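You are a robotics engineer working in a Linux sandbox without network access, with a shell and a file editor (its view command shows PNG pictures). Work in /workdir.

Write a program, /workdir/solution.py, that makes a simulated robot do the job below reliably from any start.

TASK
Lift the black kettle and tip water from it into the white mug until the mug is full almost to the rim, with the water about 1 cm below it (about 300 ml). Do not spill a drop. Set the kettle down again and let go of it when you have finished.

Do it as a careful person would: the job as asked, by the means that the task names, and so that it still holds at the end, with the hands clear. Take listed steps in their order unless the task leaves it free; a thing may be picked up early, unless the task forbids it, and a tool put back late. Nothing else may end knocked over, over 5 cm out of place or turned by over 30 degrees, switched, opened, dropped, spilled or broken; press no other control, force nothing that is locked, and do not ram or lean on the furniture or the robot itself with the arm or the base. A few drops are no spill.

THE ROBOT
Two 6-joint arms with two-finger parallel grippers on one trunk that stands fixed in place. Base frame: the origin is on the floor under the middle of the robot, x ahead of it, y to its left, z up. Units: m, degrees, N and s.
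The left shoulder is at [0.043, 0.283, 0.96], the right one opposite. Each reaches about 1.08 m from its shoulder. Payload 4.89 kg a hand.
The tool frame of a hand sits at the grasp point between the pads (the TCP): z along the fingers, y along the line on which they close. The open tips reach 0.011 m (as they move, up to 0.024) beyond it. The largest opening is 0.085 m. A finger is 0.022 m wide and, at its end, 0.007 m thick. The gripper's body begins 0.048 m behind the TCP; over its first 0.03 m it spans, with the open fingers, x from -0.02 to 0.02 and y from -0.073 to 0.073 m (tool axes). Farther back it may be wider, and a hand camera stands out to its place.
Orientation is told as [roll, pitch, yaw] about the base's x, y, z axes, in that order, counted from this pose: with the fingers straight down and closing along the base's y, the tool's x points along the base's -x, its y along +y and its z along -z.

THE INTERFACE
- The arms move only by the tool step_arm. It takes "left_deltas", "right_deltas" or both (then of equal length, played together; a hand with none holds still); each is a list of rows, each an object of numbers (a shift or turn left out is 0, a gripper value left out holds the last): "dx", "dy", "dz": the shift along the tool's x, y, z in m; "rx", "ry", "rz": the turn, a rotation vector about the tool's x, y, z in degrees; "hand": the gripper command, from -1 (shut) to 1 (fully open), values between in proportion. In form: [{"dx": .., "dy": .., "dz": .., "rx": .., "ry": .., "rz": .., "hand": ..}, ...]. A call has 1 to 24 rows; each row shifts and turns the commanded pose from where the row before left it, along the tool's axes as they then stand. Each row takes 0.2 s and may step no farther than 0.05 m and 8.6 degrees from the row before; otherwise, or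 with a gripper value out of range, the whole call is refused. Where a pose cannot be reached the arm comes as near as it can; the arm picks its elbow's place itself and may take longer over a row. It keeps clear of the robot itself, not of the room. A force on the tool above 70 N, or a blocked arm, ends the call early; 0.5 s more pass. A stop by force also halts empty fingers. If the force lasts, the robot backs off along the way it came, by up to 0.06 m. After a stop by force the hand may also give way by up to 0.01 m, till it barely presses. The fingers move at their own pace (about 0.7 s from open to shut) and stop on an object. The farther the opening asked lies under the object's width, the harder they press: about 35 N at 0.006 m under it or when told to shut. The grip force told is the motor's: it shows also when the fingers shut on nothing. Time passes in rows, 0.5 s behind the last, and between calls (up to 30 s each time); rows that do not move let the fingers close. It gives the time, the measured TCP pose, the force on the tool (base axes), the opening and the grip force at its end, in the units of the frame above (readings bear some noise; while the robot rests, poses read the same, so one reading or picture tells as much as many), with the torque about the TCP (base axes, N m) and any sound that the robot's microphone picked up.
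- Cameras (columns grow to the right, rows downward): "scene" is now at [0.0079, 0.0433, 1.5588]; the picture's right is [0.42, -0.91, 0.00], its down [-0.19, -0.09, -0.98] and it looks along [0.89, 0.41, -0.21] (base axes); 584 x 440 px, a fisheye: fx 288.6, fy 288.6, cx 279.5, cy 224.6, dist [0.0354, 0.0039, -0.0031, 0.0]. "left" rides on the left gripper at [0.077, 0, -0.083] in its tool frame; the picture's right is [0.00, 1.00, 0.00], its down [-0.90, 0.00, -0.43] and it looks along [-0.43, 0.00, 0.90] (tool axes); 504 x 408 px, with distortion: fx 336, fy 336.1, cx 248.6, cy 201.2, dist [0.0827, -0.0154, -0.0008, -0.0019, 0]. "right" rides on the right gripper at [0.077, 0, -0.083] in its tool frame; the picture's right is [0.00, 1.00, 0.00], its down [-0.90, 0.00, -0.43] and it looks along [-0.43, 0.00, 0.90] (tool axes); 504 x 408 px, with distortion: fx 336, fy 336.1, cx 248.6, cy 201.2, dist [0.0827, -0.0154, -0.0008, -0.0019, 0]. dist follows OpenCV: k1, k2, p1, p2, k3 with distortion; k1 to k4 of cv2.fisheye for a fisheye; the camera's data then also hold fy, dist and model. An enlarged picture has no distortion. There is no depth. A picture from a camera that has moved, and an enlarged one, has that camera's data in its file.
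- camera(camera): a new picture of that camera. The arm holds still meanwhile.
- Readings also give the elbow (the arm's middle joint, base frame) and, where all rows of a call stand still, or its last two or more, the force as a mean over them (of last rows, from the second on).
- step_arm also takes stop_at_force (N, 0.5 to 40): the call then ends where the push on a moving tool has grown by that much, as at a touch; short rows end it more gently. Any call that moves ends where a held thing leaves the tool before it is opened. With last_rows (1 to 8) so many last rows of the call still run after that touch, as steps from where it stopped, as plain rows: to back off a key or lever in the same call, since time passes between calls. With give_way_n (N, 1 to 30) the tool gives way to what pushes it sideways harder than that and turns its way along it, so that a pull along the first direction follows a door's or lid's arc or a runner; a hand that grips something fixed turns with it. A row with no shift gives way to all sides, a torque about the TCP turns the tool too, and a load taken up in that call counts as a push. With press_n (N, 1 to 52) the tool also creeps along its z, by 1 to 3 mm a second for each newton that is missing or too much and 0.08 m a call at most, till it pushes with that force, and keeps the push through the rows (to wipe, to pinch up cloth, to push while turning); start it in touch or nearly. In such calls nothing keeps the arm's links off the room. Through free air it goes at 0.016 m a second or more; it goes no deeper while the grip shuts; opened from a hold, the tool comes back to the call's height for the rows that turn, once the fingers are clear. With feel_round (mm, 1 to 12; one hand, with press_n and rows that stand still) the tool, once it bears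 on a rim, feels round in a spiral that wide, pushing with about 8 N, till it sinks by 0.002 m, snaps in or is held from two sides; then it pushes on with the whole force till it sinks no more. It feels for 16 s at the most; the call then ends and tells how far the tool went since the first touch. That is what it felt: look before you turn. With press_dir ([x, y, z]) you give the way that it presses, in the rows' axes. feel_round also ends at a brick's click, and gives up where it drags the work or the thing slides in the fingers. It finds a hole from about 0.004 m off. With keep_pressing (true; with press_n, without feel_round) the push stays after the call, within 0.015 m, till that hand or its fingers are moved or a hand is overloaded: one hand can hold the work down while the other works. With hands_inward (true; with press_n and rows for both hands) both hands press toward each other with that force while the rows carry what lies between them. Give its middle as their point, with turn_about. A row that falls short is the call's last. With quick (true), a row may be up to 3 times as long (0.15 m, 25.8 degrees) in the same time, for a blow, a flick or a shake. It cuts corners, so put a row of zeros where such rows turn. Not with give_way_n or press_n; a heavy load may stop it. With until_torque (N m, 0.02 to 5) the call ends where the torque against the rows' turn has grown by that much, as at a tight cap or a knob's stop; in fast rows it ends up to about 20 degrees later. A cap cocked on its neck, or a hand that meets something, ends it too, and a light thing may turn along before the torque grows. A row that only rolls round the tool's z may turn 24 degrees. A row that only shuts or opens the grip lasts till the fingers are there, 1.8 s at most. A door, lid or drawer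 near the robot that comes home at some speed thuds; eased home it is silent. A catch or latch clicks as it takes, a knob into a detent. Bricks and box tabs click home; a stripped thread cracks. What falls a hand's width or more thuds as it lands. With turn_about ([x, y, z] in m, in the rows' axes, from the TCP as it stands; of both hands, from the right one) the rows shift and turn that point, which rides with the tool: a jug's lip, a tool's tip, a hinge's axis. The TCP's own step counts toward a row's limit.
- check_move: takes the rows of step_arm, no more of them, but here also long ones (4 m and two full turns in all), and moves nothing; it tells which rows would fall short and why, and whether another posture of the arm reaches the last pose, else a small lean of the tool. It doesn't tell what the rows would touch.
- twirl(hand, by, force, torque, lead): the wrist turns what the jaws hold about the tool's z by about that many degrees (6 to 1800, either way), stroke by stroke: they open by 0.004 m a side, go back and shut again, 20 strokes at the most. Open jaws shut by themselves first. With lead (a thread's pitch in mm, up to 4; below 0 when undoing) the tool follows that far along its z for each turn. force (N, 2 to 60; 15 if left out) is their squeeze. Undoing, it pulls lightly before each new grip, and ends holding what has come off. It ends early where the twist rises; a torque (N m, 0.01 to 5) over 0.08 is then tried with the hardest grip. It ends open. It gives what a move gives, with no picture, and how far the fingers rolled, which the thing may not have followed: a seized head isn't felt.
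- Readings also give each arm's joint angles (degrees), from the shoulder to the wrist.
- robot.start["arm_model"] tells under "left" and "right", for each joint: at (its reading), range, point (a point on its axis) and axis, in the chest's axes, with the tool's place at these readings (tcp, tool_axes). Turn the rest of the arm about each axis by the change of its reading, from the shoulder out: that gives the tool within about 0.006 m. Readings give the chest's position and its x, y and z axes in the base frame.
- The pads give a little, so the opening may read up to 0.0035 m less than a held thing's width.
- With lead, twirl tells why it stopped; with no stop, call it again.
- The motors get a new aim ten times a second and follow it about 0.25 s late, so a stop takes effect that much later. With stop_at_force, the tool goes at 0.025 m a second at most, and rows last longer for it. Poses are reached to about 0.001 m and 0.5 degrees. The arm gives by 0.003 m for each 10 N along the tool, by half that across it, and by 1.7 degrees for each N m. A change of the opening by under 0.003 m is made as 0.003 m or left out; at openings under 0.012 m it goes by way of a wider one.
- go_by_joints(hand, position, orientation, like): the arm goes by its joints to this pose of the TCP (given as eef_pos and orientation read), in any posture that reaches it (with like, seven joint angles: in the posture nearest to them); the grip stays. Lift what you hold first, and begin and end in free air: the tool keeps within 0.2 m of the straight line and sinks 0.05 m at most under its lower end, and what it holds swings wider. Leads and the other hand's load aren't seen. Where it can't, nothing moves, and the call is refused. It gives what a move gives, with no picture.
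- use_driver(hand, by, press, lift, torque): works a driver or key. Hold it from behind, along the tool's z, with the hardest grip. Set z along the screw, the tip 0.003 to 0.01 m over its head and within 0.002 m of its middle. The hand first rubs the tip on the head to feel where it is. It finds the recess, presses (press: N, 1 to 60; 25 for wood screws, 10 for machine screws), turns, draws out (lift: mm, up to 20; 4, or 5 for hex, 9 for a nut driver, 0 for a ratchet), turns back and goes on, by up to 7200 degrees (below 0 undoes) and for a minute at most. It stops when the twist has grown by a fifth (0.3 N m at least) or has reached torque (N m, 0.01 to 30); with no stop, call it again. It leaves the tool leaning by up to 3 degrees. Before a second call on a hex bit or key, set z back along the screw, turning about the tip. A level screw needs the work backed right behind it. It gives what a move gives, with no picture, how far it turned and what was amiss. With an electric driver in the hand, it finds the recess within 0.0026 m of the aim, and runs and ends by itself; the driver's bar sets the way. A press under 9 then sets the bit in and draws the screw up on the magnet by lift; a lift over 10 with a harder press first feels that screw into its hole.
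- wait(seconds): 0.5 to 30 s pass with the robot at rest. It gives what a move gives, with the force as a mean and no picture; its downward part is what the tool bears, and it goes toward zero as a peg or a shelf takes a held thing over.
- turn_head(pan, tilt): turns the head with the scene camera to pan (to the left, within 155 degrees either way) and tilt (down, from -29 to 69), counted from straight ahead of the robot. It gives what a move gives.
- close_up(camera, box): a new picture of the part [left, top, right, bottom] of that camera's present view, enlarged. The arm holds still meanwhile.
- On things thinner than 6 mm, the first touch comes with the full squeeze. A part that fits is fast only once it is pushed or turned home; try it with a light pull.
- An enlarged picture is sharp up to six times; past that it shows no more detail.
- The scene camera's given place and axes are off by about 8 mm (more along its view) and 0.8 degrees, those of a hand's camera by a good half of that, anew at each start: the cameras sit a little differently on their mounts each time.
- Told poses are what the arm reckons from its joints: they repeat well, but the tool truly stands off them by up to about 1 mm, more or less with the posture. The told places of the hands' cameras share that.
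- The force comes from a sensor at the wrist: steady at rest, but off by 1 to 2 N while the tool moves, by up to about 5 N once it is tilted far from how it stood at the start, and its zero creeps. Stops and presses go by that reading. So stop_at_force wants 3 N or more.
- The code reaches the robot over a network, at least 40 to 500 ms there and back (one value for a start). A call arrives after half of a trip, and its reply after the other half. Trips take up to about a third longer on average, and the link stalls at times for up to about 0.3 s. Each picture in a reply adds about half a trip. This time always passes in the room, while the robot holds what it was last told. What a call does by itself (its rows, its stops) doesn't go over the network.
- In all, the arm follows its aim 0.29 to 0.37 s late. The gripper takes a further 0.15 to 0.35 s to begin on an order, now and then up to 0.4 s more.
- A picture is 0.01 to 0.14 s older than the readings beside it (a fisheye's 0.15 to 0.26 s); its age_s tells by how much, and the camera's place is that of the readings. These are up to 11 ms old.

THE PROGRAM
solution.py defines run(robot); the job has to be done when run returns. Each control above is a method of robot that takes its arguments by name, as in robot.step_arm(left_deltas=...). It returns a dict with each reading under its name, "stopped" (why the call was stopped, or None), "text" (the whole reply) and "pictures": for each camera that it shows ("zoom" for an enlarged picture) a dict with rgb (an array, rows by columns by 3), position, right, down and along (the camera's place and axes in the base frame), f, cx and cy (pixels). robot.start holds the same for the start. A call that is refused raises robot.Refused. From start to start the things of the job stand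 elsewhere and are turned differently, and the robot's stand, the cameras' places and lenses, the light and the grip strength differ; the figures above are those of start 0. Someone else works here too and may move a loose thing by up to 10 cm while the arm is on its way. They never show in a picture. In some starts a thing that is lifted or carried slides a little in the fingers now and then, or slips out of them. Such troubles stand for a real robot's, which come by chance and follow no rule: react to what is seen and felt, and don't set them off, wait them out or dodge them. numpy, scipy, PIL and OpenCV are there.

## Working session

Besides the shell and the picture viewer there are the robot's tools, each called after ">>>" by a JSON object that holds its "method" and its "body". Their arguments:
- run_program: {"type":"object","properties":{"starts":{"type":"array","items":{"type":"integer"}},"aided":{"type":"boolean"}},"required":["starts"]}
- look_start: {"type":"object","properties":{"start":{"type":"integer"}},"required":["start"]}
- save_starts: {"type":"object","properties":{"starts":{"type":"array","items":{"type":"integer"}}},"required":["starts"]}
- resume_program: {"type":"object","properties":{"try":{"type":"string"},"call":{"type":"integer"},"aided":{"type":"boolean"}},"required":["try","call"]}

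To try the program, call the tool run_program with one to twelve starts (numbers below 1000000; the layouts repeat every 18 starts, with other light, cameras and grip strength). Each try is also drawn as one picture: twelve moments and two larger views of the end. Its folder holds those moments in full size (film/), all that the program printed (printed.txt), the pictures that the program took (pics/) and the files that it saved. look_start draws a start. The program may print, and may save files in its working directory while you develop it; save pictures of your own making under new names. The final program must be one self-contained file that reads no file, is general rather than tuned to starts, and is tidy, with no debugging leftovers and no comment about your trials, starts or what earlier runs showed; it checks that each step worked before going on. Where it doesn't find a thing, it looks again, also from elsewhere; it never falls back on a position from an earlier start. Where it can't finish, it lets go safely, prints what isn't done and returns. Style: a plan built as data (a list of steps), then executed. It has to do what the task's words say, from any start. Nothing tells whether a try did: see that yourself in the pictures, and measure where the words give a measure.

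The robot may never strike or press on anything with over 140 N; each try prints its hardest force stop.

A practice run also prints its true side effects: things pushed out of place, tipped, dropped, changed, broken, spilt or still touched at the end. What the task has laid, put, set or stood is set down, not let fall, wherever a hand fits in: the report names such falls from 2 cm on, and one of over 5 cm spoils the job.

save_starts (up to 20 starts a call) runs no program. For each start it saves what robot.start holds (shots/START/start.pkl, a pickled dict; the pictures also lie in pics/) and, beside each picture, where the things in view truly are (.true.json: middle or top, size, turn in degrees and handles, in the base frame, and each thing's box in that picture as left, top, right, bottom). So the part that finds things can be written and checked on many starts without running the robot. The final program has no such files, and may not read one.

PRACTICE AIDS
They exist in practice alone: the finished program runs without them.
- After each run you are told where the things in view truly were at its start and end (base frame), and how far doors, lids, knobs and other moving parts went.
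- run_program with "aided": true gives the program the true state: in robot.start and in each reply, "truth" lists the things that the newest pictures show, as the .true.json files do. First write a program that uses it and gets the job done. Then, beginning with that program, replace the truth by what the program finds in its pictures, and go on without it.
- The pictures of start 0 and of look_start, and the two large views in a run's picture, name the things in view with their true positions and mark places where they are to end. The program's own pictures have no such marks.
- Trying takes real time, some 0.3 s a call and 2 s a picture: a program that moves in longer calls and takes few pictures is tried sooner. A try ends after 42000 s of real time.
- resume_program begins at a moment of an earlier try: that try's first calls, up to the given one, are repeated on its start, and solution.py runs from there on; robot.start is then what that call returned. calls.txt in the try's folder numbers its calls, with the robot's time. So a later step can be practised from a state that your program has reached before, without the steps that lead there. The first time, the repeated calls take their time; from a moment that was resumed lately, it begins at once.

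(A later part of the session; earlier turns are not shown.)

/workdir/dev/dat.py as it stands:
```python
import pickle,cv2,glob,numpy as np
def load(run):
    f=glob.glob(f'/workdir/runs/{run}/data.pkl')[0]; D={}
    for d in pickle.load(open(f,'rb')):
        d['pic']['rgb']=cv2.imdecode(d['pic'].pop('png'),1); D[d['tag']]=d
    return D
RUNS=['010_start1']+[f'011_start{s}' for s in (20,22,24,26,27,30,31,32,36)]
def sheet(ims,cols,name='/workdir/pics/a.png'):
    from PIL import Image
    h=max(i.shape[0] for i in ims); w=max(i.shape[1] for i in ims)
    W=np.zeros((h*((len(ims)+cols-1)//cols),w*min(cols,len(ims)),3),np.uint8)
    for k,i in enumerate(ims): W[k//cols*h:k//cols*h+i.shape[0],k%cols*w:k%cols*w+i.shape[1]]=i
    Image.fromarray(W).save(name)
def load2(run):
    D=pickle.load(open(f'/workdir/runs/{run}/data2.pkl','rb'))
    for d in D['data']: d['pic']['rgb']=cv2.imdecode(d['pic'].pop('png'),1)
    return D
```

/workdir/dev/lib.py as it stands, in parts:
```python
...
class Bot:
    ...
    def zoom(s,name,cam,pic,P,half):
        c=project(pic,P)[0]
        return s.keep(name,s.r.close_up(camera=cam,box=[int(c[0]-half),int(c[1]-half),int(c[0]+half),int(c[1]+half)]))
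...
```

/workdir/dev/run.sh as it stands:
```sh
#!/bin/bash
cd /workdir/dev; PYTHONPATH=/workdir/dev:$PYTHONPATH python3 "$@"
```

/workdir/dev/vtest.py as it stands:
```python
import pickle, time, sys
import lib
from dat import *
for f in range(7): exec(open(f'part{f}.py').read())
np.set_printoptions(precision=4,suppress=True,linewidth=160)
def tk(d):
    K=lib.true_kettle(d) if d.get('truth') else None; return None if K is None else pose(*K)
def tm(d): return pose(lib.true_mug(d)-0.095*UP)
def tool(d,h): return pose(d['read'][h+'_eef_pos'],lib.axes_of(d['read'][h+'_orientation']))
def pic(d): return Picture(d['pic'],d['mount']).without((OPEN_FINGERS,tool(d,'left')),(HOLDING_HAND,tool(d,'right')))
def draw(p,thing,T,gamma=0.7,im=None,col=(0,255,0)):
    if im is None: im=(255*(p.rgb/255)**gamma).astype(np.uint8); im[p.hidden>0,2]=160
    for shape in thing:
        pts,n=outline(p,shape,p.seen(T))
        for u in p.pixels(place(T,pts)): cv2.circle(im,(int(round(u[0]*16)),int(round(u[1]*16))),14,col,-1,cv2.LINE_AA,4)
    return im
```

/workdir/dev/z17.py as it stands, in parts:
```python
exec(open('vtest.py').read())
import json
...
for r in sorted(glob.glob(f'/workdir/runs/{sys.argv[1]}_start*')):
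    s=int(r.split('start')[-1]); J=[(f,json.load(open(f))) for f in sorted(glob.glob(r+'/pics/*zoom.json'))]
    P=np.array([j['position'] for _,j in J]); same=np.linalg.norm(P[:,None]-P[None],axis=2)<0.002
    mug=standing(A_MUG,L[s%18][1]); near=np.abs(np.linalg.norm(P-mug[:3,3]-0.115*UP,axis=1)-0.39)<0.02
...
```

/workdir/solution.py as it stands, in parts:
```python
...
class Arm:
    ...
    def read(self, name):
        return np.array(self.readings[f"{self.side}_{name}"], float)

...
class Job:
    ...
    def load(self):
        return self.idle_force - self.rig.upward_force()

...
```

>>> {"method": "run_program", "body": {"starts": [252,253,254,255,256,257,278,282,285,301,314,336]}}

```text
start 252: the program ran to its end; ended at 146 s after 101 calls; force stops 0; side effects: none; picture: runs/027_start252/film.png
truly, at the start (base frame, m): kettle middle [0.98, 0.077, 0.994], turned -90.0 degrees; mug middle [0.831, 0.112, 0.927], turned 82.0 degrees; microwave power dial middle [0.57, 0.397, 1.074], turned to 180.0 degrees (shut 0.0, open 180.0); microwave timer dial middle [0.57, 0.397, 0.977], turned to -0.0 degrees (shut 0.0, open 300.0)
truly, at the end (base frame, m): kettle middle [0.981, 0.076, 0.994], turned -86.0 degrees; mug middle [0.831, 0.112, 0.927], turned 82.0 degrees; microwave power dial middle [0.57, 0.397, 1.074], turned to 180.0 degrees (shut 0.0, open 180.0); microwave timer dial middle [0.57, 0.397, 0.977], turned to -0.0 degrees (shut 0.0, open 300.0); microwave door middle [0.598, 0.626, 1.021], turned to 0.0 degrees (shut 0.0, open 100.0)
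truly, parts that move: microwave power dial turns from 0 (shut) to 180 (open) degrees: 180 at the start, 180 to 180 on the way, 180 at the end; microwave timer dial turns from 0 (shut) to 300 (open) degrees: -0 at the start, -0 to -0 on the way, -0 at the end; microwave door turns from 0 (shut) to 100 (open) degrees: 0 at the start, 0 to 0 on the way, 0 at the end; kettle lid turns from 0 (shut) to 82 (open) degrees: -0 at the start, -0 to -0 on the way, -0 at the end; kettle switch turns from 0 (shut) to 14 (open) degrees: 0 at the start, 0 to 0 on the way, 0 at the end; microwave turntable turns from 0 (shut) to 90 (open) degrees: 0 at the start, 0 to 0 on the way, 0 at the end; worktop joint sample loose half slides from 0 (shut) to 6 (open) mm: -0 at the start, -0 to -0 on the way, -0 at the end
Done: the water stands 10 mm under the rim.

start 253: the program ran to its end; ended at 151 s after 97 calls; force stops 0; side effects: none; picture: runs/027_start253/film.png
truly, at the start (base frame, m): kettle middle [1.03, 0.077, 0.994], turned -90.0 degrees; mug middle [0.792, 0.141, 0.927], turned 17.0 degrees; microwave power dial middle [0.62, 0.397, 1.074], turned to 180.0 degrees (shut 0.0, open 180.0); microwave timer dial middle [0.62, 0.397, 0.977], turned to -0.0 degrees (shut 0.0, open 300.0)
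truly, at the end (base frame, m): kettle middle [1.036, 0.075, 0.994], turned -87.0 degrees; mug middle [0.792, 0.141, 0.927], turned 17.0 degrees; microwave power dial middle [0.62, 0.397, 1.074], turned to 180.0 degrees (shut 0.0, open 180.0); microwave timer dial middle [0.62, 0.397, 0.977], turned to -0.0 degrees (shut 0.0, open 300.0)
truly, parts that move: microwave power dial turns from 0 (shut) to 180 (open) degrees: 180 at the start, 180 to 180 on the way, 180 at the end; microwave timer dial turns from 0 (shut) to 300 (open) degrees: -0 at the start, -0 to -0 on the way, -0 at the end; microwave door turns from 0 (shut) to 100 (open) degrees: 0 at the start, 0 to 0 on the way, 0 at the end; kettle lid turns from 0 (shut) to 82 (open) degrees: -0 at the start, -0 to -0 on the way, -0 at the end; kettle switch turns from 0 (shut) to 14 (open) degrees: 0 at the start, 0 to 0 on the way, 0 at the end
Done: the water stands 10 mm under the rim.

start 254: the program ran to its end; ended at 158 s after 97 calls; force stops 0; side effects: none; picture: runs/027_start254/film.png
truly, at the start (base frame, m): kettle middle [1.03, 0.027, 0.994], turned -90.0 degrees; mug middle [0.775, 0.016, 0.927], turned -55.0 degrees; microwave power dial middle [0.62, 0.347, 1.074], turned to 180.0 degrees (shut 0.0, open 180.0); microwave timer dial middle [0.62, 0.347, 0.977], turned to -0.0 degrees (shut 0.0, open 300.0)
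truly, at the end (base frame, m): kettle middle [1.03, 0.027, 0.994], turned -87.0 degrees; mug middle [0.775, 0.016, 0.927], turned -55.0 degrees; microwave power dial middle [0.62, 0.347, 1.074], turned to 180.0 degrees (shut 0.0, open 180.0); microwave timer dial middle [0.62, 0.347, 0.977], turned to -0.0 degrees (shut 0.0, open 300.0); microwave door middle [0.648, 0.576, 1.021], turned to 0.0 degrees (shut 0.0, open 100.0)
truly, parts that move: microwave power dial turns from 0 (shut) to 180 (open) degrees: 180 at the start, 180 to 180 on the way, 180 at the end; microwave timer dial turns from 0 (shut) to 300 (open) degrees: -0 at the start, -0 to -0 on the way, -0 at the end; microwave door turns from 0 (shut) to 100 (open) degrees: 0 at the start, 0 to 0 on the way, 0 at the end; kettle lid turns from 0 (shut) to 82 (open) degrees: -0 at the start, -0 to -0 on the way, -0 at the end; kettle switch turns from 0 (shut) to 14 (open) degrees: 0 at the start, 0 to 0 on the way, 0 at the end; microwave turntable turns from 0 (shut) to 90 (open) degrees: 0 at the start, 0 to 0 on the way, 0 at the end; worktop joint sample loose half slides from 0 (shut) to 6 (open) mm: -0 at the start, -0 to -0 on the way, -0 at the end
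Done: the water stands 10 mm under the rim.

start 255: the program ran to its end; ended at 155 s after 99 calls; force stops 0; side effects: none; picture: runs/027_start255/film.png
truly, at the start (base frame, m): kettle middle [0.98, 0.027, 0.994], turned -90.0 degrees; mug middle [0.695, -0.036, 0.927], turned -12.0 degrees; microwave power dial middle [0.57, 0.347, 1.074], turned to 180.0 degrees (shut 0.0, open 180.0); microwave timer dial middle [0.57, 0.347, 0.977], turned to -0.0 degrees (shut 0.0, open 300.0)
truly, at the end (base frame, m): kettle middle [0.98, 0.026, 0.994], turned -87.0 degrees; mug middle [0.695, -0.036, 0.927], turned -12.0 degrees; microwave power dial middle [0.57, 0.347, 1.074], turned to 180.0 degrees (shut 0.0, open 180.0); microwave timer dial middle [0.57, 0.347, 0.977], turned to -0.0 degrees (shut 0.0, open 300.0); microwave door middle [0.598, 0.576, 1.021], turned to 0.0 degrees (shut 0.0, open 100.0)
truly, parts that move: microwave power dial turns from 0 (shut) to 180 (open) degrees: 180 at the start, 180 to 180 on the way, 180 at the end; microwave timer dial turns from 0 (shut) to 300 (open) degrees: -0 at the start, -0 to -0 on the way, -0 at the end; microwave door turns from 0 (shut) to 100 (open) degrees: 0 at the start, 0 to 0 on the way, 0 at the end; kettle switch turns from 0 (shut) to 14 (open) degrees: 0 at the start, 0 to 0 on the way, 0 at the end; kettle lid turns from 0 (shut) to 82 (open) degrees: -0 at the start, -0 to -0 on the way, -0 at the end; microwave turntable turns from 0 (shut) to 90 (open) degrees: 0 at the start, 0 to 0 on the way, 0 at the end
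Done: the water stands 8 mm under the rim.

start 256: the program ran to its end; ended at 170 s after 99 calls; force stops 0; side effects: none; picture: runs/027_start256/film.png
truly, at the start (base frame, m): kettle middle [0.98, 0.027, 0.994], turned -90.0 degrees; mug middle [0.671, 0.091, 0.927], turned 48.0 degrees; microwave power dial middle [0.57, 0.347, 1.074], turned to 180.0 degrees (shut 0.0, open 180.0); microwave timer dial middle [0.57, 0.347, 0.977], turned to -0.0 degrees (shut 0.0, open 300.0); microwave door middle [0.598, 0.576, 1.021], turned to 0.0 degrees (shut 0.0, open 100.0)
truly, at the end (base frame, m): kettle middle [0.983, 0.025, 0.994], turned -86.0 degrees; mug middle [0.671, 0.091, 0.927], turned 48.0 degrees; microwave power dial middle [0.57, 0.347, 1.074], turned to 180.0 degrees (shut 0.0, open 180.0); microwave timer dial middle [0.57, 0.347, 0.977], turned to -0.0 degrees (shut 0.0, open 300.0); microwave door middle [0.598, 0.576, 1.021], turned to 0.0 degrees (shut 0.0, open 100.0)
truly, parts that move: microwave power dial turns from 0 (shut) to 180 (open) degrees: 180 at the start, 180 to 180 on the way, 180 at the end; microwave timer dial turns from 0 (shut) to 300 (open) degrees: -0 at the start, -0 to -0 on the way, -0 at the end; microwave door turns from 0 (shut) to 100 (open) degrees: 0 at the start, 0 to 0 on the way, 0 at the end; kettle lid turns from 0 (shut) to 82 (open) degrees: -0 at the start, -0 to -0 on the way, -0 at the end; kettle switch turns from 0 (shut) to 14 (open) degrees: 0 at the start, 0 to 0 on the way, 0 at the end; microwave turntable turns from 0 (shut) to 90 (open) degrees: 0 at the start, 0 to 0 on the way, 0 at the end; connector nut turns from 0 (shut) to 2280 (open) degrees: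 0 at the start, 0 to 0 on the way, 0 at the end; worktop joint sample loose half slides from 0 (shut) to 6 (open) mm: -0 at the start, -0 to -0 on the way, -0 at the end
Done: the water stands 12 mm under the rim.

start 257: the program ran to its end; ended at 171 s after 101 calls; force stops 0; side effects: none; picture: runs/027_start257/film.png
truly, at the start (base frame, m): kettle middle [1.03, -0.023, 0.994], turned -90.0 degrees; mug middle [0.733, 0.034, 0.927], turned 39.0 degrees; microwave power dial middle [0.62, 0.296, 1.074], turned to 180.0 degrees (shut 0.0, open 180.0); microwave timer dial middle [0.62, 0.296, 0.977], turned to -0.0 degrees (shut 0.0, open 300.0); microwave door middle [0.648, 0.526, 1.021], turned to 0.0 degrees (shut 0.0, open 100.0)
truly, at the end (base frame, m): kettle middle [1.034, -0.027, 0.994], turned -85.0 degrees; mug middle [0.733, 0.034, 0.927], turned 39.0 degrees; microwave power dial middle [0.62, 0.296, 1.074], turned to 180.0 degrees (shut 0.0, open 180.0); microwave door middle [0.648, 0.526, 1.021], turned to 0.0 degrees (shut 0.0, open 100.0); microwave timer dial middle [0.62, 0.296, 0.977], turned to -0.0 degrees (shut 0.0, open 300.0)
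truly, parts that move: microwave power dial turns from 0 (shut) to 180 (open) degrees: 180 at the start, 180 to 180 on the way, 180 at the end; microwave timer dial turns from 0 (shut) to 300 (open) degrees: -0 at the start, -0 to -0 on the way, -0 at the end; microwave door turns from 0 (shut) to 100 (open) degrees: 0 at the start, 0 to 0 on the way, 0 at the end; kettle switch turns from 0 (shut) to 14 (open) degrees: 0 at the start, 0 to 0 on the way, 0 at the end; kettle lid turns from 0 (shut) to 82 (open) degrees: -0 at the start, -0 to -0 on the way, -0 at the end; microwave turntable turns from 0 (shut) to 90 (open) degrees: 0 at the start, 0 to 0 on the way, 0 at the end
Done: the water stands 10 mm under the rim.

start 278: the program ran to its end; ended at 355 s after 183 calls; force stops 0; side effects: none; picture: runs/027_start278/film.png
truly, at the start (base frame, m): kettle middle [0.98, 0.027, 0.994], turned -90.0 degrees; mug middle [0.651, 0.0, 0.927], turned -32.0 degrees; microwave power dial middle [0.57, 0.347, 1.074], turned to 180.0 degrees (shut 0.0, open 180.0); microwave timer dial middle [0.57, 0.347, 0.977], turned to -0.0 degrees (shut 0.0, open 300.0); mug middle [0.72, -0.318, 0.927], turned 80.0 degrees; mug middle [0.76, -0.188, 0.927], turned 40.0 degrees; microwave door middle [0.598, 0.576, 1.021], turned to 0.0 degrees (shut 0.0, open 100.0)
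truly, at the end (base frame, m): kettle middle [0.98, 0.025, 0.994], turned -86.0 degrees; mug middle [0.651, 0.0, 0.927], turned -32.0 degrees; microwave power dial middle [0.57, 0.347, 1.074], turned to 180.0 degrees (shut 0.0, open 180.0); microwave timer dial middle [0.57, 0.347, 0.977], turned to -0.0 degrees (shut 0.0, open 300.0); microwave door middle [0.598, 0.576, 1.021], turned to 0.0 degrees (shut 0.0, open 100.0)
truly, parts that move: microwave power dial turns from 0 (shut) to 180 (open) degrees: 180 at the start, 180 to 180 on the way, 180 at the end; microwave timer dial turns from 0 (shut) to 300 (open) degrees: -0 at the start, -0 to -0 on the way, -0 at the end; microwave door turns from 0 (shut) to 100 (open) degrees: 0 at the start, 0 to 0 on the way, 0 at the end; kettle lid turns from 0 (shut) to 82 (open) degrees: -0 at the start, -0 to -0 on the way, -0 at the end; kettle switch turns from 0 (shut) to 14 (open) degrees: 0 at the start, 0 to 0 on the way, 0 at the end
Could not fill the mug: the spout is not where it was
Done: the water stands 12 mm under the rim.

start 282: the program ran to its end; ended at 189 s after 97 calls; force stops 0; side effects: none; picture: runs/027_start282/film.png
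truly, at the start (base frame, m): kettle middle [1.03, 0.077, 0.994], turned -90.0 degrees; mug middle [0.688, 0.048, 0.927], turned -153.0 degrees; microwave power dial middle [0.62, 0.397, 1.074], turned to 180.0 degrees (shut 0.0, open 180.0)
truly, at the end (base frame, m): kettle middle [1.03, 0.075, 0.994], turned -86.0 degrees; mug middle [0.688, 0.048, 0.927], turned -153.0 degrees; microwave power dial middle [0.62, 0.397, 1.074], turned to 180.0 degrees (shut 0.0, open 180.0); microwave timer dial middle [0.62, 0.397, 0.977], turned to -0.0 degrees (shut 0.0, open 300.0)
truly, parts that move: microwave power dial turns from 0 (shut) to 180 (open) degrees: 180 at the start, 180 to 180 on the way, 180 at the end; microwave timer dial turns from 0 (shut) to 300 (open) degrees: -0 at the start, -0 to -0 on the way, -0 at the end; kettle switch turns from 0 (shut) to 14 (open) degrees: 0 at the start, 0 to 0 on the way, 0 at the end; kettle lid turns from 0 (shut) to 82 (open) degrees: -0 at the start, -0 to -0 on the way, -0 at the end; microwave turntable turns from 0 (shut) to 90 (open) degrees: 0 at the start, 0 to 0 on the way, 0 at the end; microwave door turns from 0 (shut) to 100 (open) degrees: 0 at the start, 0 to 0 on the way, 0 at the end
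Done: the water stands 10 mm under the rim.

start 285: the program ran to its end; ended at 161 s after 97 calls; force stops 0; side effects: none; picture: runs/027_start285/film.png
truly, at the start (base frame, m): kettle middle [0.98, -0.023, 0.994], turned -90.0 degrees; mug middle [0.685, 0.003, 0.927], turned -24.0 degrees; microwave power dial middle [0.57, 0.296, 1.074], turned to 180.0 degrees (shut 0.0, open 180.0); microwave timer dial middle [0.57, 0.296, 0.977], turned to -0.0 degrees (shut 0.0, open 300.0)
truly, at the end (base frame, m): kettle middle [0.981, -0.025, 0.994], turned -87.0 degrees; mug middle [0.685, 0.003, 0.927], turned -24.0 degrees; microwave power dial middle [0.57, 0.296, 1.074], turned to 180.0 degrees (shut 0.0, open 180.0); microwave door middle [0.598, 0.526, 1.021], turned to 0.0 degrees (shut 0.0, open 100.0); microwave timer dial middle [0.57, 0.296, 0.977], turned to -0.0 degrees (shut 0.0, open 300.0)
truly, parts that move: microwave power dial turns from 0 (shut) to 180 (open) degrees: 180 at the start, 180 to 180 on the way, 180 at the end; microwave timer dial turns from 0 (shut) to 300 (open) degrees: -0 at the start, -0 to -0 on the way, -0 at the end; microwave door turns from 0 (shut) to 100 (open) degrees: 0 at the start, 0 to 0 on the way, 0 at the end; kettle lid turns from 0 (shut) to 82 (open) degrees: -0 at the start, -0 to -0 on the way, -0 at the end; kettle switch turns from 0 (shut) to 14 (open) degrees: 0 at the start, 0 to 0 on the way, 0 at the end; microwave turntable turns from 0 (shut) to 90 (open) degrees: 0 at the start, 0 to 0 on the way, 0 at the end
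Done: the water stands 10 mm under the rim.

start 301: the program ran to its end; ended at 154 s after 97 calls; force stops 0; side effects: none; picture: runs/027_start301/film.png
truly, at the start (base frame, m): kettle middle [1.03, -0.023, 0.994], turned -90.0 degrees; mug middle [0.819, -0.048, 0.927], turned -156.0 degrees; microwave power dial middle [0.62, 0.296, 1.074], turned to 180.0 degrees (shut 0.0, open 180.0); microwave timer dial middle [0.62, 0.296, 0.977], turned to -0.0 degrees (shut 0.0, open 300.0)
truly, at the end (base frame, m): kettle middle [1.029, -0.022, 0.994], turned -86.0 degrees; mug middle [0.819, -0.048, 0.927], turned -156.0 degrees; microwave power dial middle [0.62, 0.296, 1.074], turned to 180.0 degrees (shut 0.0, open 180.0); microwave door middle [0.648, 0.526, 1.021], turned to 0.0 degrees (shut 0.0, open 100.0); microwave timer dial middle [0.62, 0.296, 0.977], turned to -0.0 degrees (shut 0.0, open 300.0)
truly, parts that move: microwave power dial turns from 0 (shut) to 180 (open) degrees: 180 at the start, 180 to 180 on the way, 180 at the end; microwave timer dial turns from 0 (shut) to 300 (open) degrees: -0 at the start, -0 to -0 on the way, -0 at the end; microwave door turns from 0 (shut) to 100 (open) degrees: 0 at the start, 0 to 0 on the way, 0 at the end; kettle lid turns from 0 (shut) to 82 (open) degrees: -0 at the start, -0 to -0 on the way, -0 at the end; kettle switch turns from 0 (shut) to 14 (open) degrees: 0 at the start, 0 to 0 on the way, 0 at the end; microwave turntable turns from 0 (shut) to 90 (open) degrees: 0 at the start, 0 to 0 on the way, 0 at the end; worktop joint sample loose half slides from 0 (shut) to 6 (open) mm: -0 at the start, -0 to -0 on the way, -0 at the end
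Done: the water stands 10 mm under the rim.

start 314: the program ran to its end; ended at 156 s after 101 calls; force stops 0; side effects: none; picture: runs/027_start314/film.png
truly, at the start (base frame, m): kettle middle [0.98, 0.027, 0.994], turned -90.0 degrees; mug middle [0.651, 0.0, 0.927], turned -32.0 degrees; microwave power dial middle [0.57, 0.347, 1.074], turned to 180.0 degrees (shut 0.0, open 180.0); microwave timer dial middle [0.57, 0.347, 0.977], turned to -0.0 degrees (shut 0.0, open 300.0)
truly, at the end (base frame, m): kettle middle [0.984, 0.027, 0.994], turned -84.0 degrees; mug middle [0.651, 0.0, 0.927], turned -32.0 degrees; microwave power dial middle [0.57, 0.347, 1.074], turned to 180.0 degrees (shut 0.0, open 180.0); microwave timer dial middle [0.57, 0.347, 0.977], turned to -0.0 degrees (shut 0.0, open 300.0); microwave door middle [0.598, 0.576, 1.021], turned to 0.0 degrees (shut 0.0, open 100.0)
truly, parts that move: microwave power dial turns from 0 (shut) to 180 (open) degrees: 180 at the start, 180 to 180 on the way, 180 at the end; microwave timer dial turns from 0 (shut) to 300 (open) degrees: -0 at the start, -0 to -0 on the way, -0 at the end; microwave door turns from 0 (shut) to 100 (open) degrees: 0 at the start, 0 to 0 on the way, 0 at the end; kettle switch turns from 0 (shut) to 14 (open) degrees: 0 at the start, 0 to 0 on the way, 0 at the end; kettle lid turns from 0 (shut) to 82 (open) degrees: -0 at the start, -0 to -0 on the way, -0 at the end; microwave turntable turns from 0 (shut) to 90 (open) degrees: 0 at the start, 0 to 0 on the way, 0 at the end
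Done: the water stands 10 mm under the rim.

start 336: the program ran to its end; ended at 163 s after 99 calls; force stops 0; side effects: none; picture: runs/027_start336/film.png
truly, at the start (base frame, m): kettle middle [1.03, 0.077, 0.994], turned -90.0 degrees; mug middle [0.688, 0.048, 0.927], turned -153.0 degrees; microwave power dial middle [0.62, 0.397, 1.074], turned to 180.0 degrees (shut 0.0, open 180.0); microwave timer dial middle [0.62, 0.397, 0.977], turned to -0.0 degrees (shut 0.0, open 300.0); microwave door middle [0.648, 0.626, 1.021], turned to 0.0 degrees (shut 0.0, open 100.0)
truly, at the end (base frame, m): kettle middle [1.03, 0.078, 0.994], turned -87.0 degrees; mug middle [0.688, 0.048, 0.927], turned -153.0 degrees; microwave power dial middle [0.62, 0.397, 1.074], turned to 180.0 degrees (shut 0.0, open 180.0); microwave timer dial middle [0.62, 0.397, 0.977], turned to -0.0 degrees (shut 0.0, open 300.0)
truly, parts that move: microwave power dial turns from 0 (shut) to 180 (open) degrees: 180 at the start, 180 to 180 on the way, 180 at the end; microwave timer dial turns from 0 (shut) to 300 (open) degrees: -0 at the start, -0 to -0 on the way, -0 at the end; microwave door turns from 0 (shut) to 100 (open) degrees: 0 at the start, 0 to 0 on the way, 0 at the end; kettle switch turns from 0 (shut) to 14 (open) degrees: 0 at the start, 0 to 0 on the way, 0 at the end; kettle lid turns from 0 (shut) to 82 (open) degrees: -0 at the start, -0 to -0 on the way, -0 at the end; microwave turntable turns from 0 (shut) to 90 (open) degrees: 0 at the start, 0 to 0 on the way, 0 at the end
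Done: the water stands 10 mm under the rim.
```

```bash
cd /workdir/dev; md5sum ../solution.py
./run.sh z17.py 027; cp ../pics/a.png ../pics/c.png
cat > z20.py <<'E'
exec(open('vtest.py').read())
import json
from PIL import Image
r='/workdir/runs/027_start278'; J=[(f,json.load(open(f))) for f in sorted(glob.glob(r+'/pics/*zoom.json'))]
P=np.array([j['position'] for _,j in J]); near=np.abs(np.linalg.norm(P-[0.636,0.0103,0.995],axis=1)-0.39)<0.012
same=(np.linalg.norm(P[:,None]-P[None],axis=2)<0.002).sum(1)>=3
ims=[]
for g in np.flatnonzero(near&same):
    im=np.array(Image.open(J[g][0][:-4]+'png').convert('RGB'))[::-1,::-1]
    im=cv2.resize(np.ascontiguousarray((255*(im/255)**0.75).astype(np.uint8)),(300,243),interpolation=cv2.INTER_AREA); cv2.putText(im,J[g][0][-13:-10],(5,235),0,0.6,(255,255,0),2); ims.append(im)
sheet(ims,5)
E
./run.sh z20.py
```

```text
219f162a4e6396d13514521be4725781  ../solution.py
252 084_zoom.json 0.84
253 085_zoom.json 0.92
254 087_zoom.json 0.83
255 086_zoom.json 1.0
256 088_zoom.json 0.97
257 089_zoom.json 0.99
278 189_zoom.json 0.93
282 086_zoom.json 0.81
285 085_zoom.json 0.79
301 085_zoom.json 0.82
314 089_zoom.json 0.94
336 087_zoom.json 0.8
```

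View /workdir/pics/c.png

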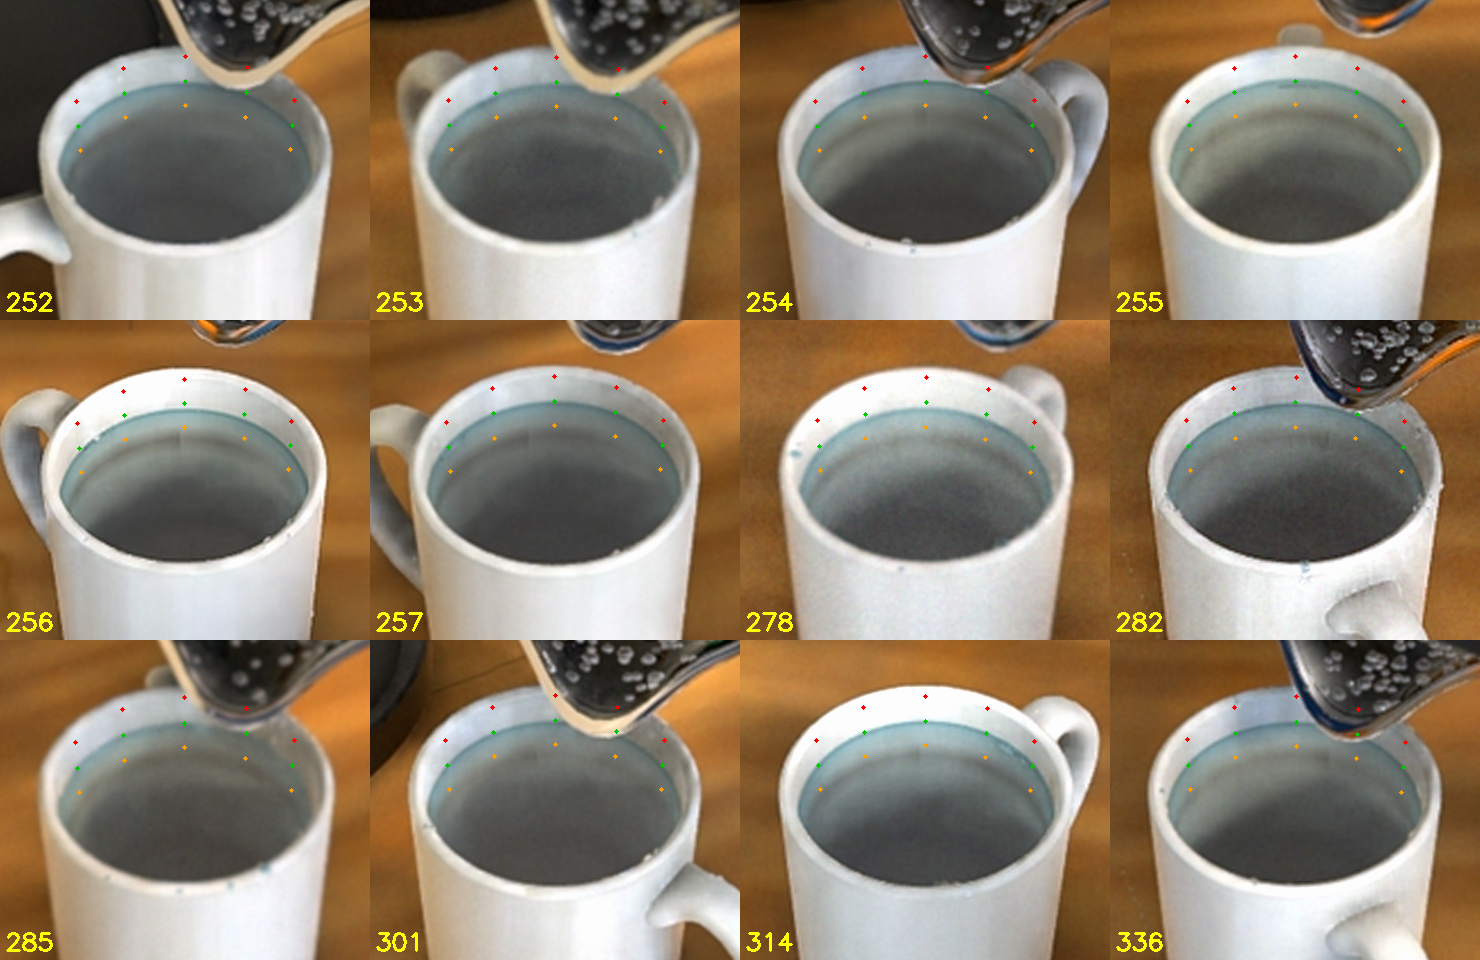

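View /workdir/pics/a.png

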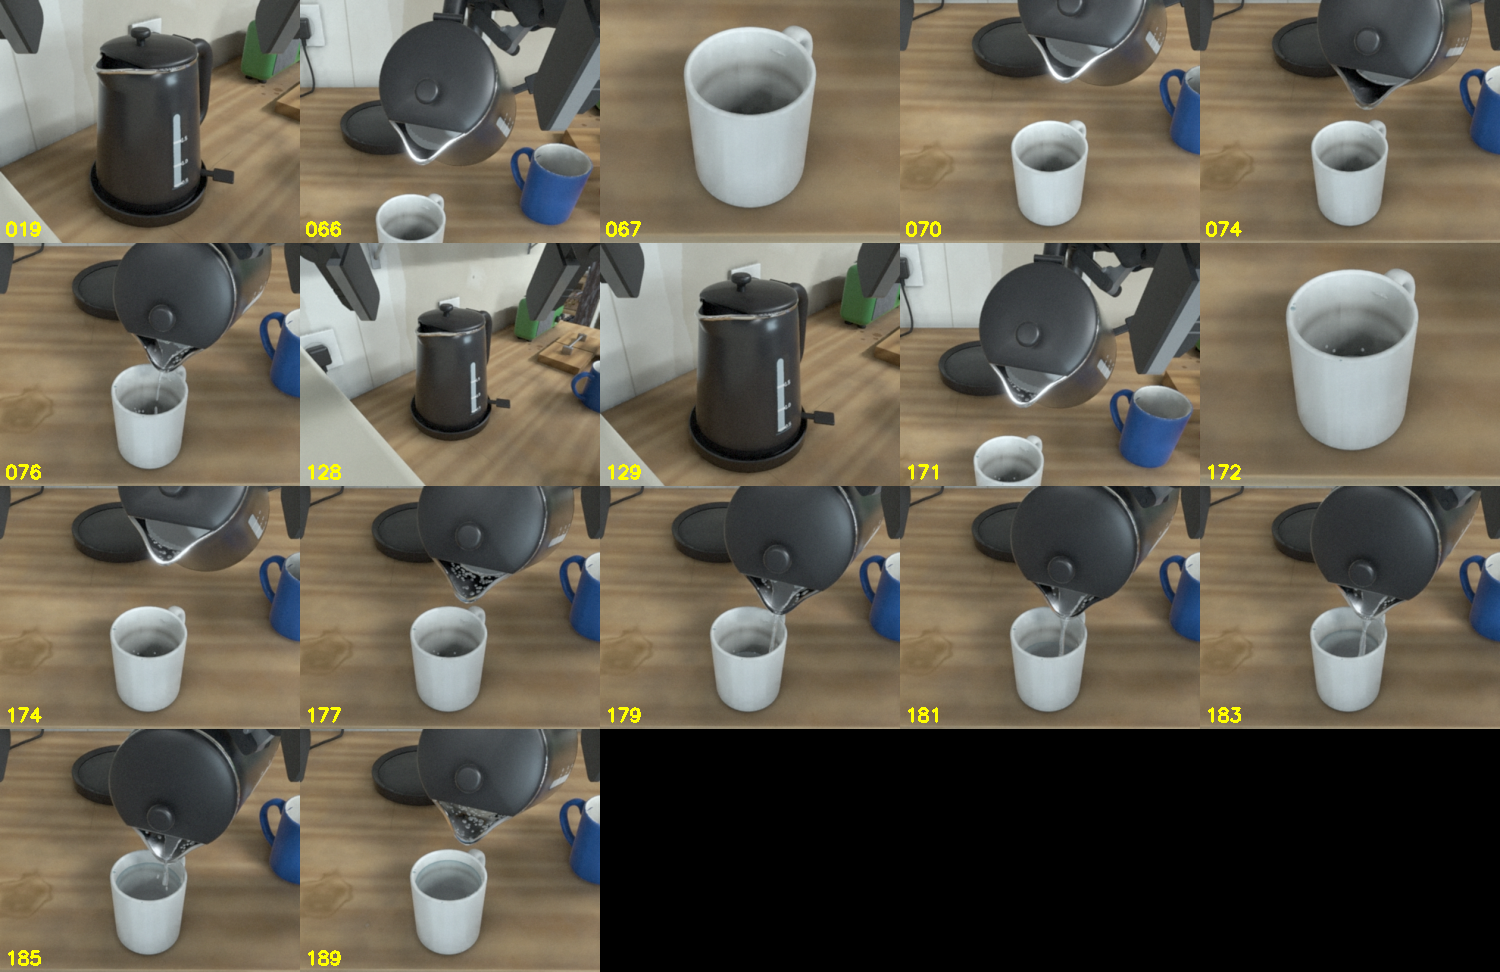

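```bash
cd /workdir; md5sum solution.py dev/final_v1.py; wc -l solution.py; python3 -m py_compile solution.py && echo compiled; grep -nE "open\(|pickle|imread|imwrite|np\.load|np\.save|truth|\.save\(" solution.py || echo "no file access, no truth"; grep -nE "^(import|from) " solution.py; tail -n 70 solution.py
```

```text
219f162a4e6396d13514521be4725781  solution.py
219f162a4e6396d13514521be4725781  dev/final_v1.py
1225 solution.py
compiled
no file access, no truth
8:import copy
9:import itertools
10:from collections import Counter, namedtuple
12:import cv2
13:import numpy as np
14:from scipy.spatial.transform import Rotation
            self.at_handle = False
            self.right.move(shifted(self.right.aim @ pose([0, 0, -0.12]), 0.03 * UP), 0.03)

    def hand_empty(self):
        return not self.at_handle and self.right.read("gripper_width") > 0.04

    def withdraw(self):
        self.park_camera()
        if self.at_handle:
            raise Trouble("the hand is still at the handle")
        self.right.move(PARKED["right"])

    def hands_clear(self):
        return all(distance(arm.pose(), PARKED[arm.side]) < 0.02 for arm in (self.left, self.right))


# ---------------------------------------------------------------- the plan

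# act does the step and worked checks it. After trouble the plan goes on at the step named by retry,
# and after trouble in every try at the one named by give_up.
Step = namedtuple("Step", "name text act worked retry give_up")

PLAN = [
    Step("survey", "find the kettle and the white mug", Job.survey, Job.both_found, "survey", "let go"),
    Step("measure", "measure kettle and mug", Job.measure, Job.handle_in_reach, "survey", "let go"),
    Step("take", "take the kettle's handle", Job.take_handle, Job.gripping, "survey", "let go"),
    Step("lift", "lift the kettle", Job.lift, Job.hangs_free, "lift", "take back"),
    Step("choose", "choose a side to pour from", Job.choose_side, Job.side_chosen, "choose", "take back"),
    Step("bring", "bring the kettle over the mug", Job.bring_over_mug, Job.lip_over_mug, "choose", "take back"),
    Step("aim", "aim the spout", Job.aim_spout, Job.spout_aimed, "choose", "take back"),
    Step("pour", "fill the mug", Job.pour, Job.full, "take back", "take back"),
    Step("take back", "carry the kettle back", Job.take_back, Job.hangs_free, "take back", "set down"),
    Step("set down", "set the kettle on its base", Job.set_down, Job.seated, "set down", "let go"),
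    Step("let go", "let go of the kettle", Job.let_go, Job.hand_empty, "let go", "withdraw"),
    Step("withdraw", "take the hands clear", Job.withdraw, Job.hands_clear, "withdraw", None),
]


def execute(plan, job):
    """Goes through the plan once. Returns what is left undone."""
    steps = {step.name: step for step in plan}
    following = dict(zip(steps, list(steps)[1:]))
    done, failures, name = set(), Counter(), plan[0].name
    while name is not None:
        step = steps[name]
        try:
            step.act(job)
            if not step.worked(job):
                raise Trouble("the check failed")
            done.add(name)
            name = following.get(name)
        except (Trouble, job.rig.robot.Refused) as trouble:
            print(f"Could not {step.text}: {trouble}")
            failures[name] += 1
            if isinstance(trouble, Slipped):
                name = "let go"
            else:
                name = step.retry if failures[name] < TRIES else step.give_up
    return [step.text for step in plan if step.name not in done]


def run(robot):
    """Executes the plan, and again with a fresh grip where the pour was broken off."""
    job = Job(robot)
    for _ in range(TRIES):
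        missing = execute(PLAN, job)
        if job.pour_over or not job.hand_empty():
            break
    print("Not done: " + "; ".join(missing) if missing else
          f"Done: the water stands {1000 * job.depth:.0f} mm under the rim.")
```

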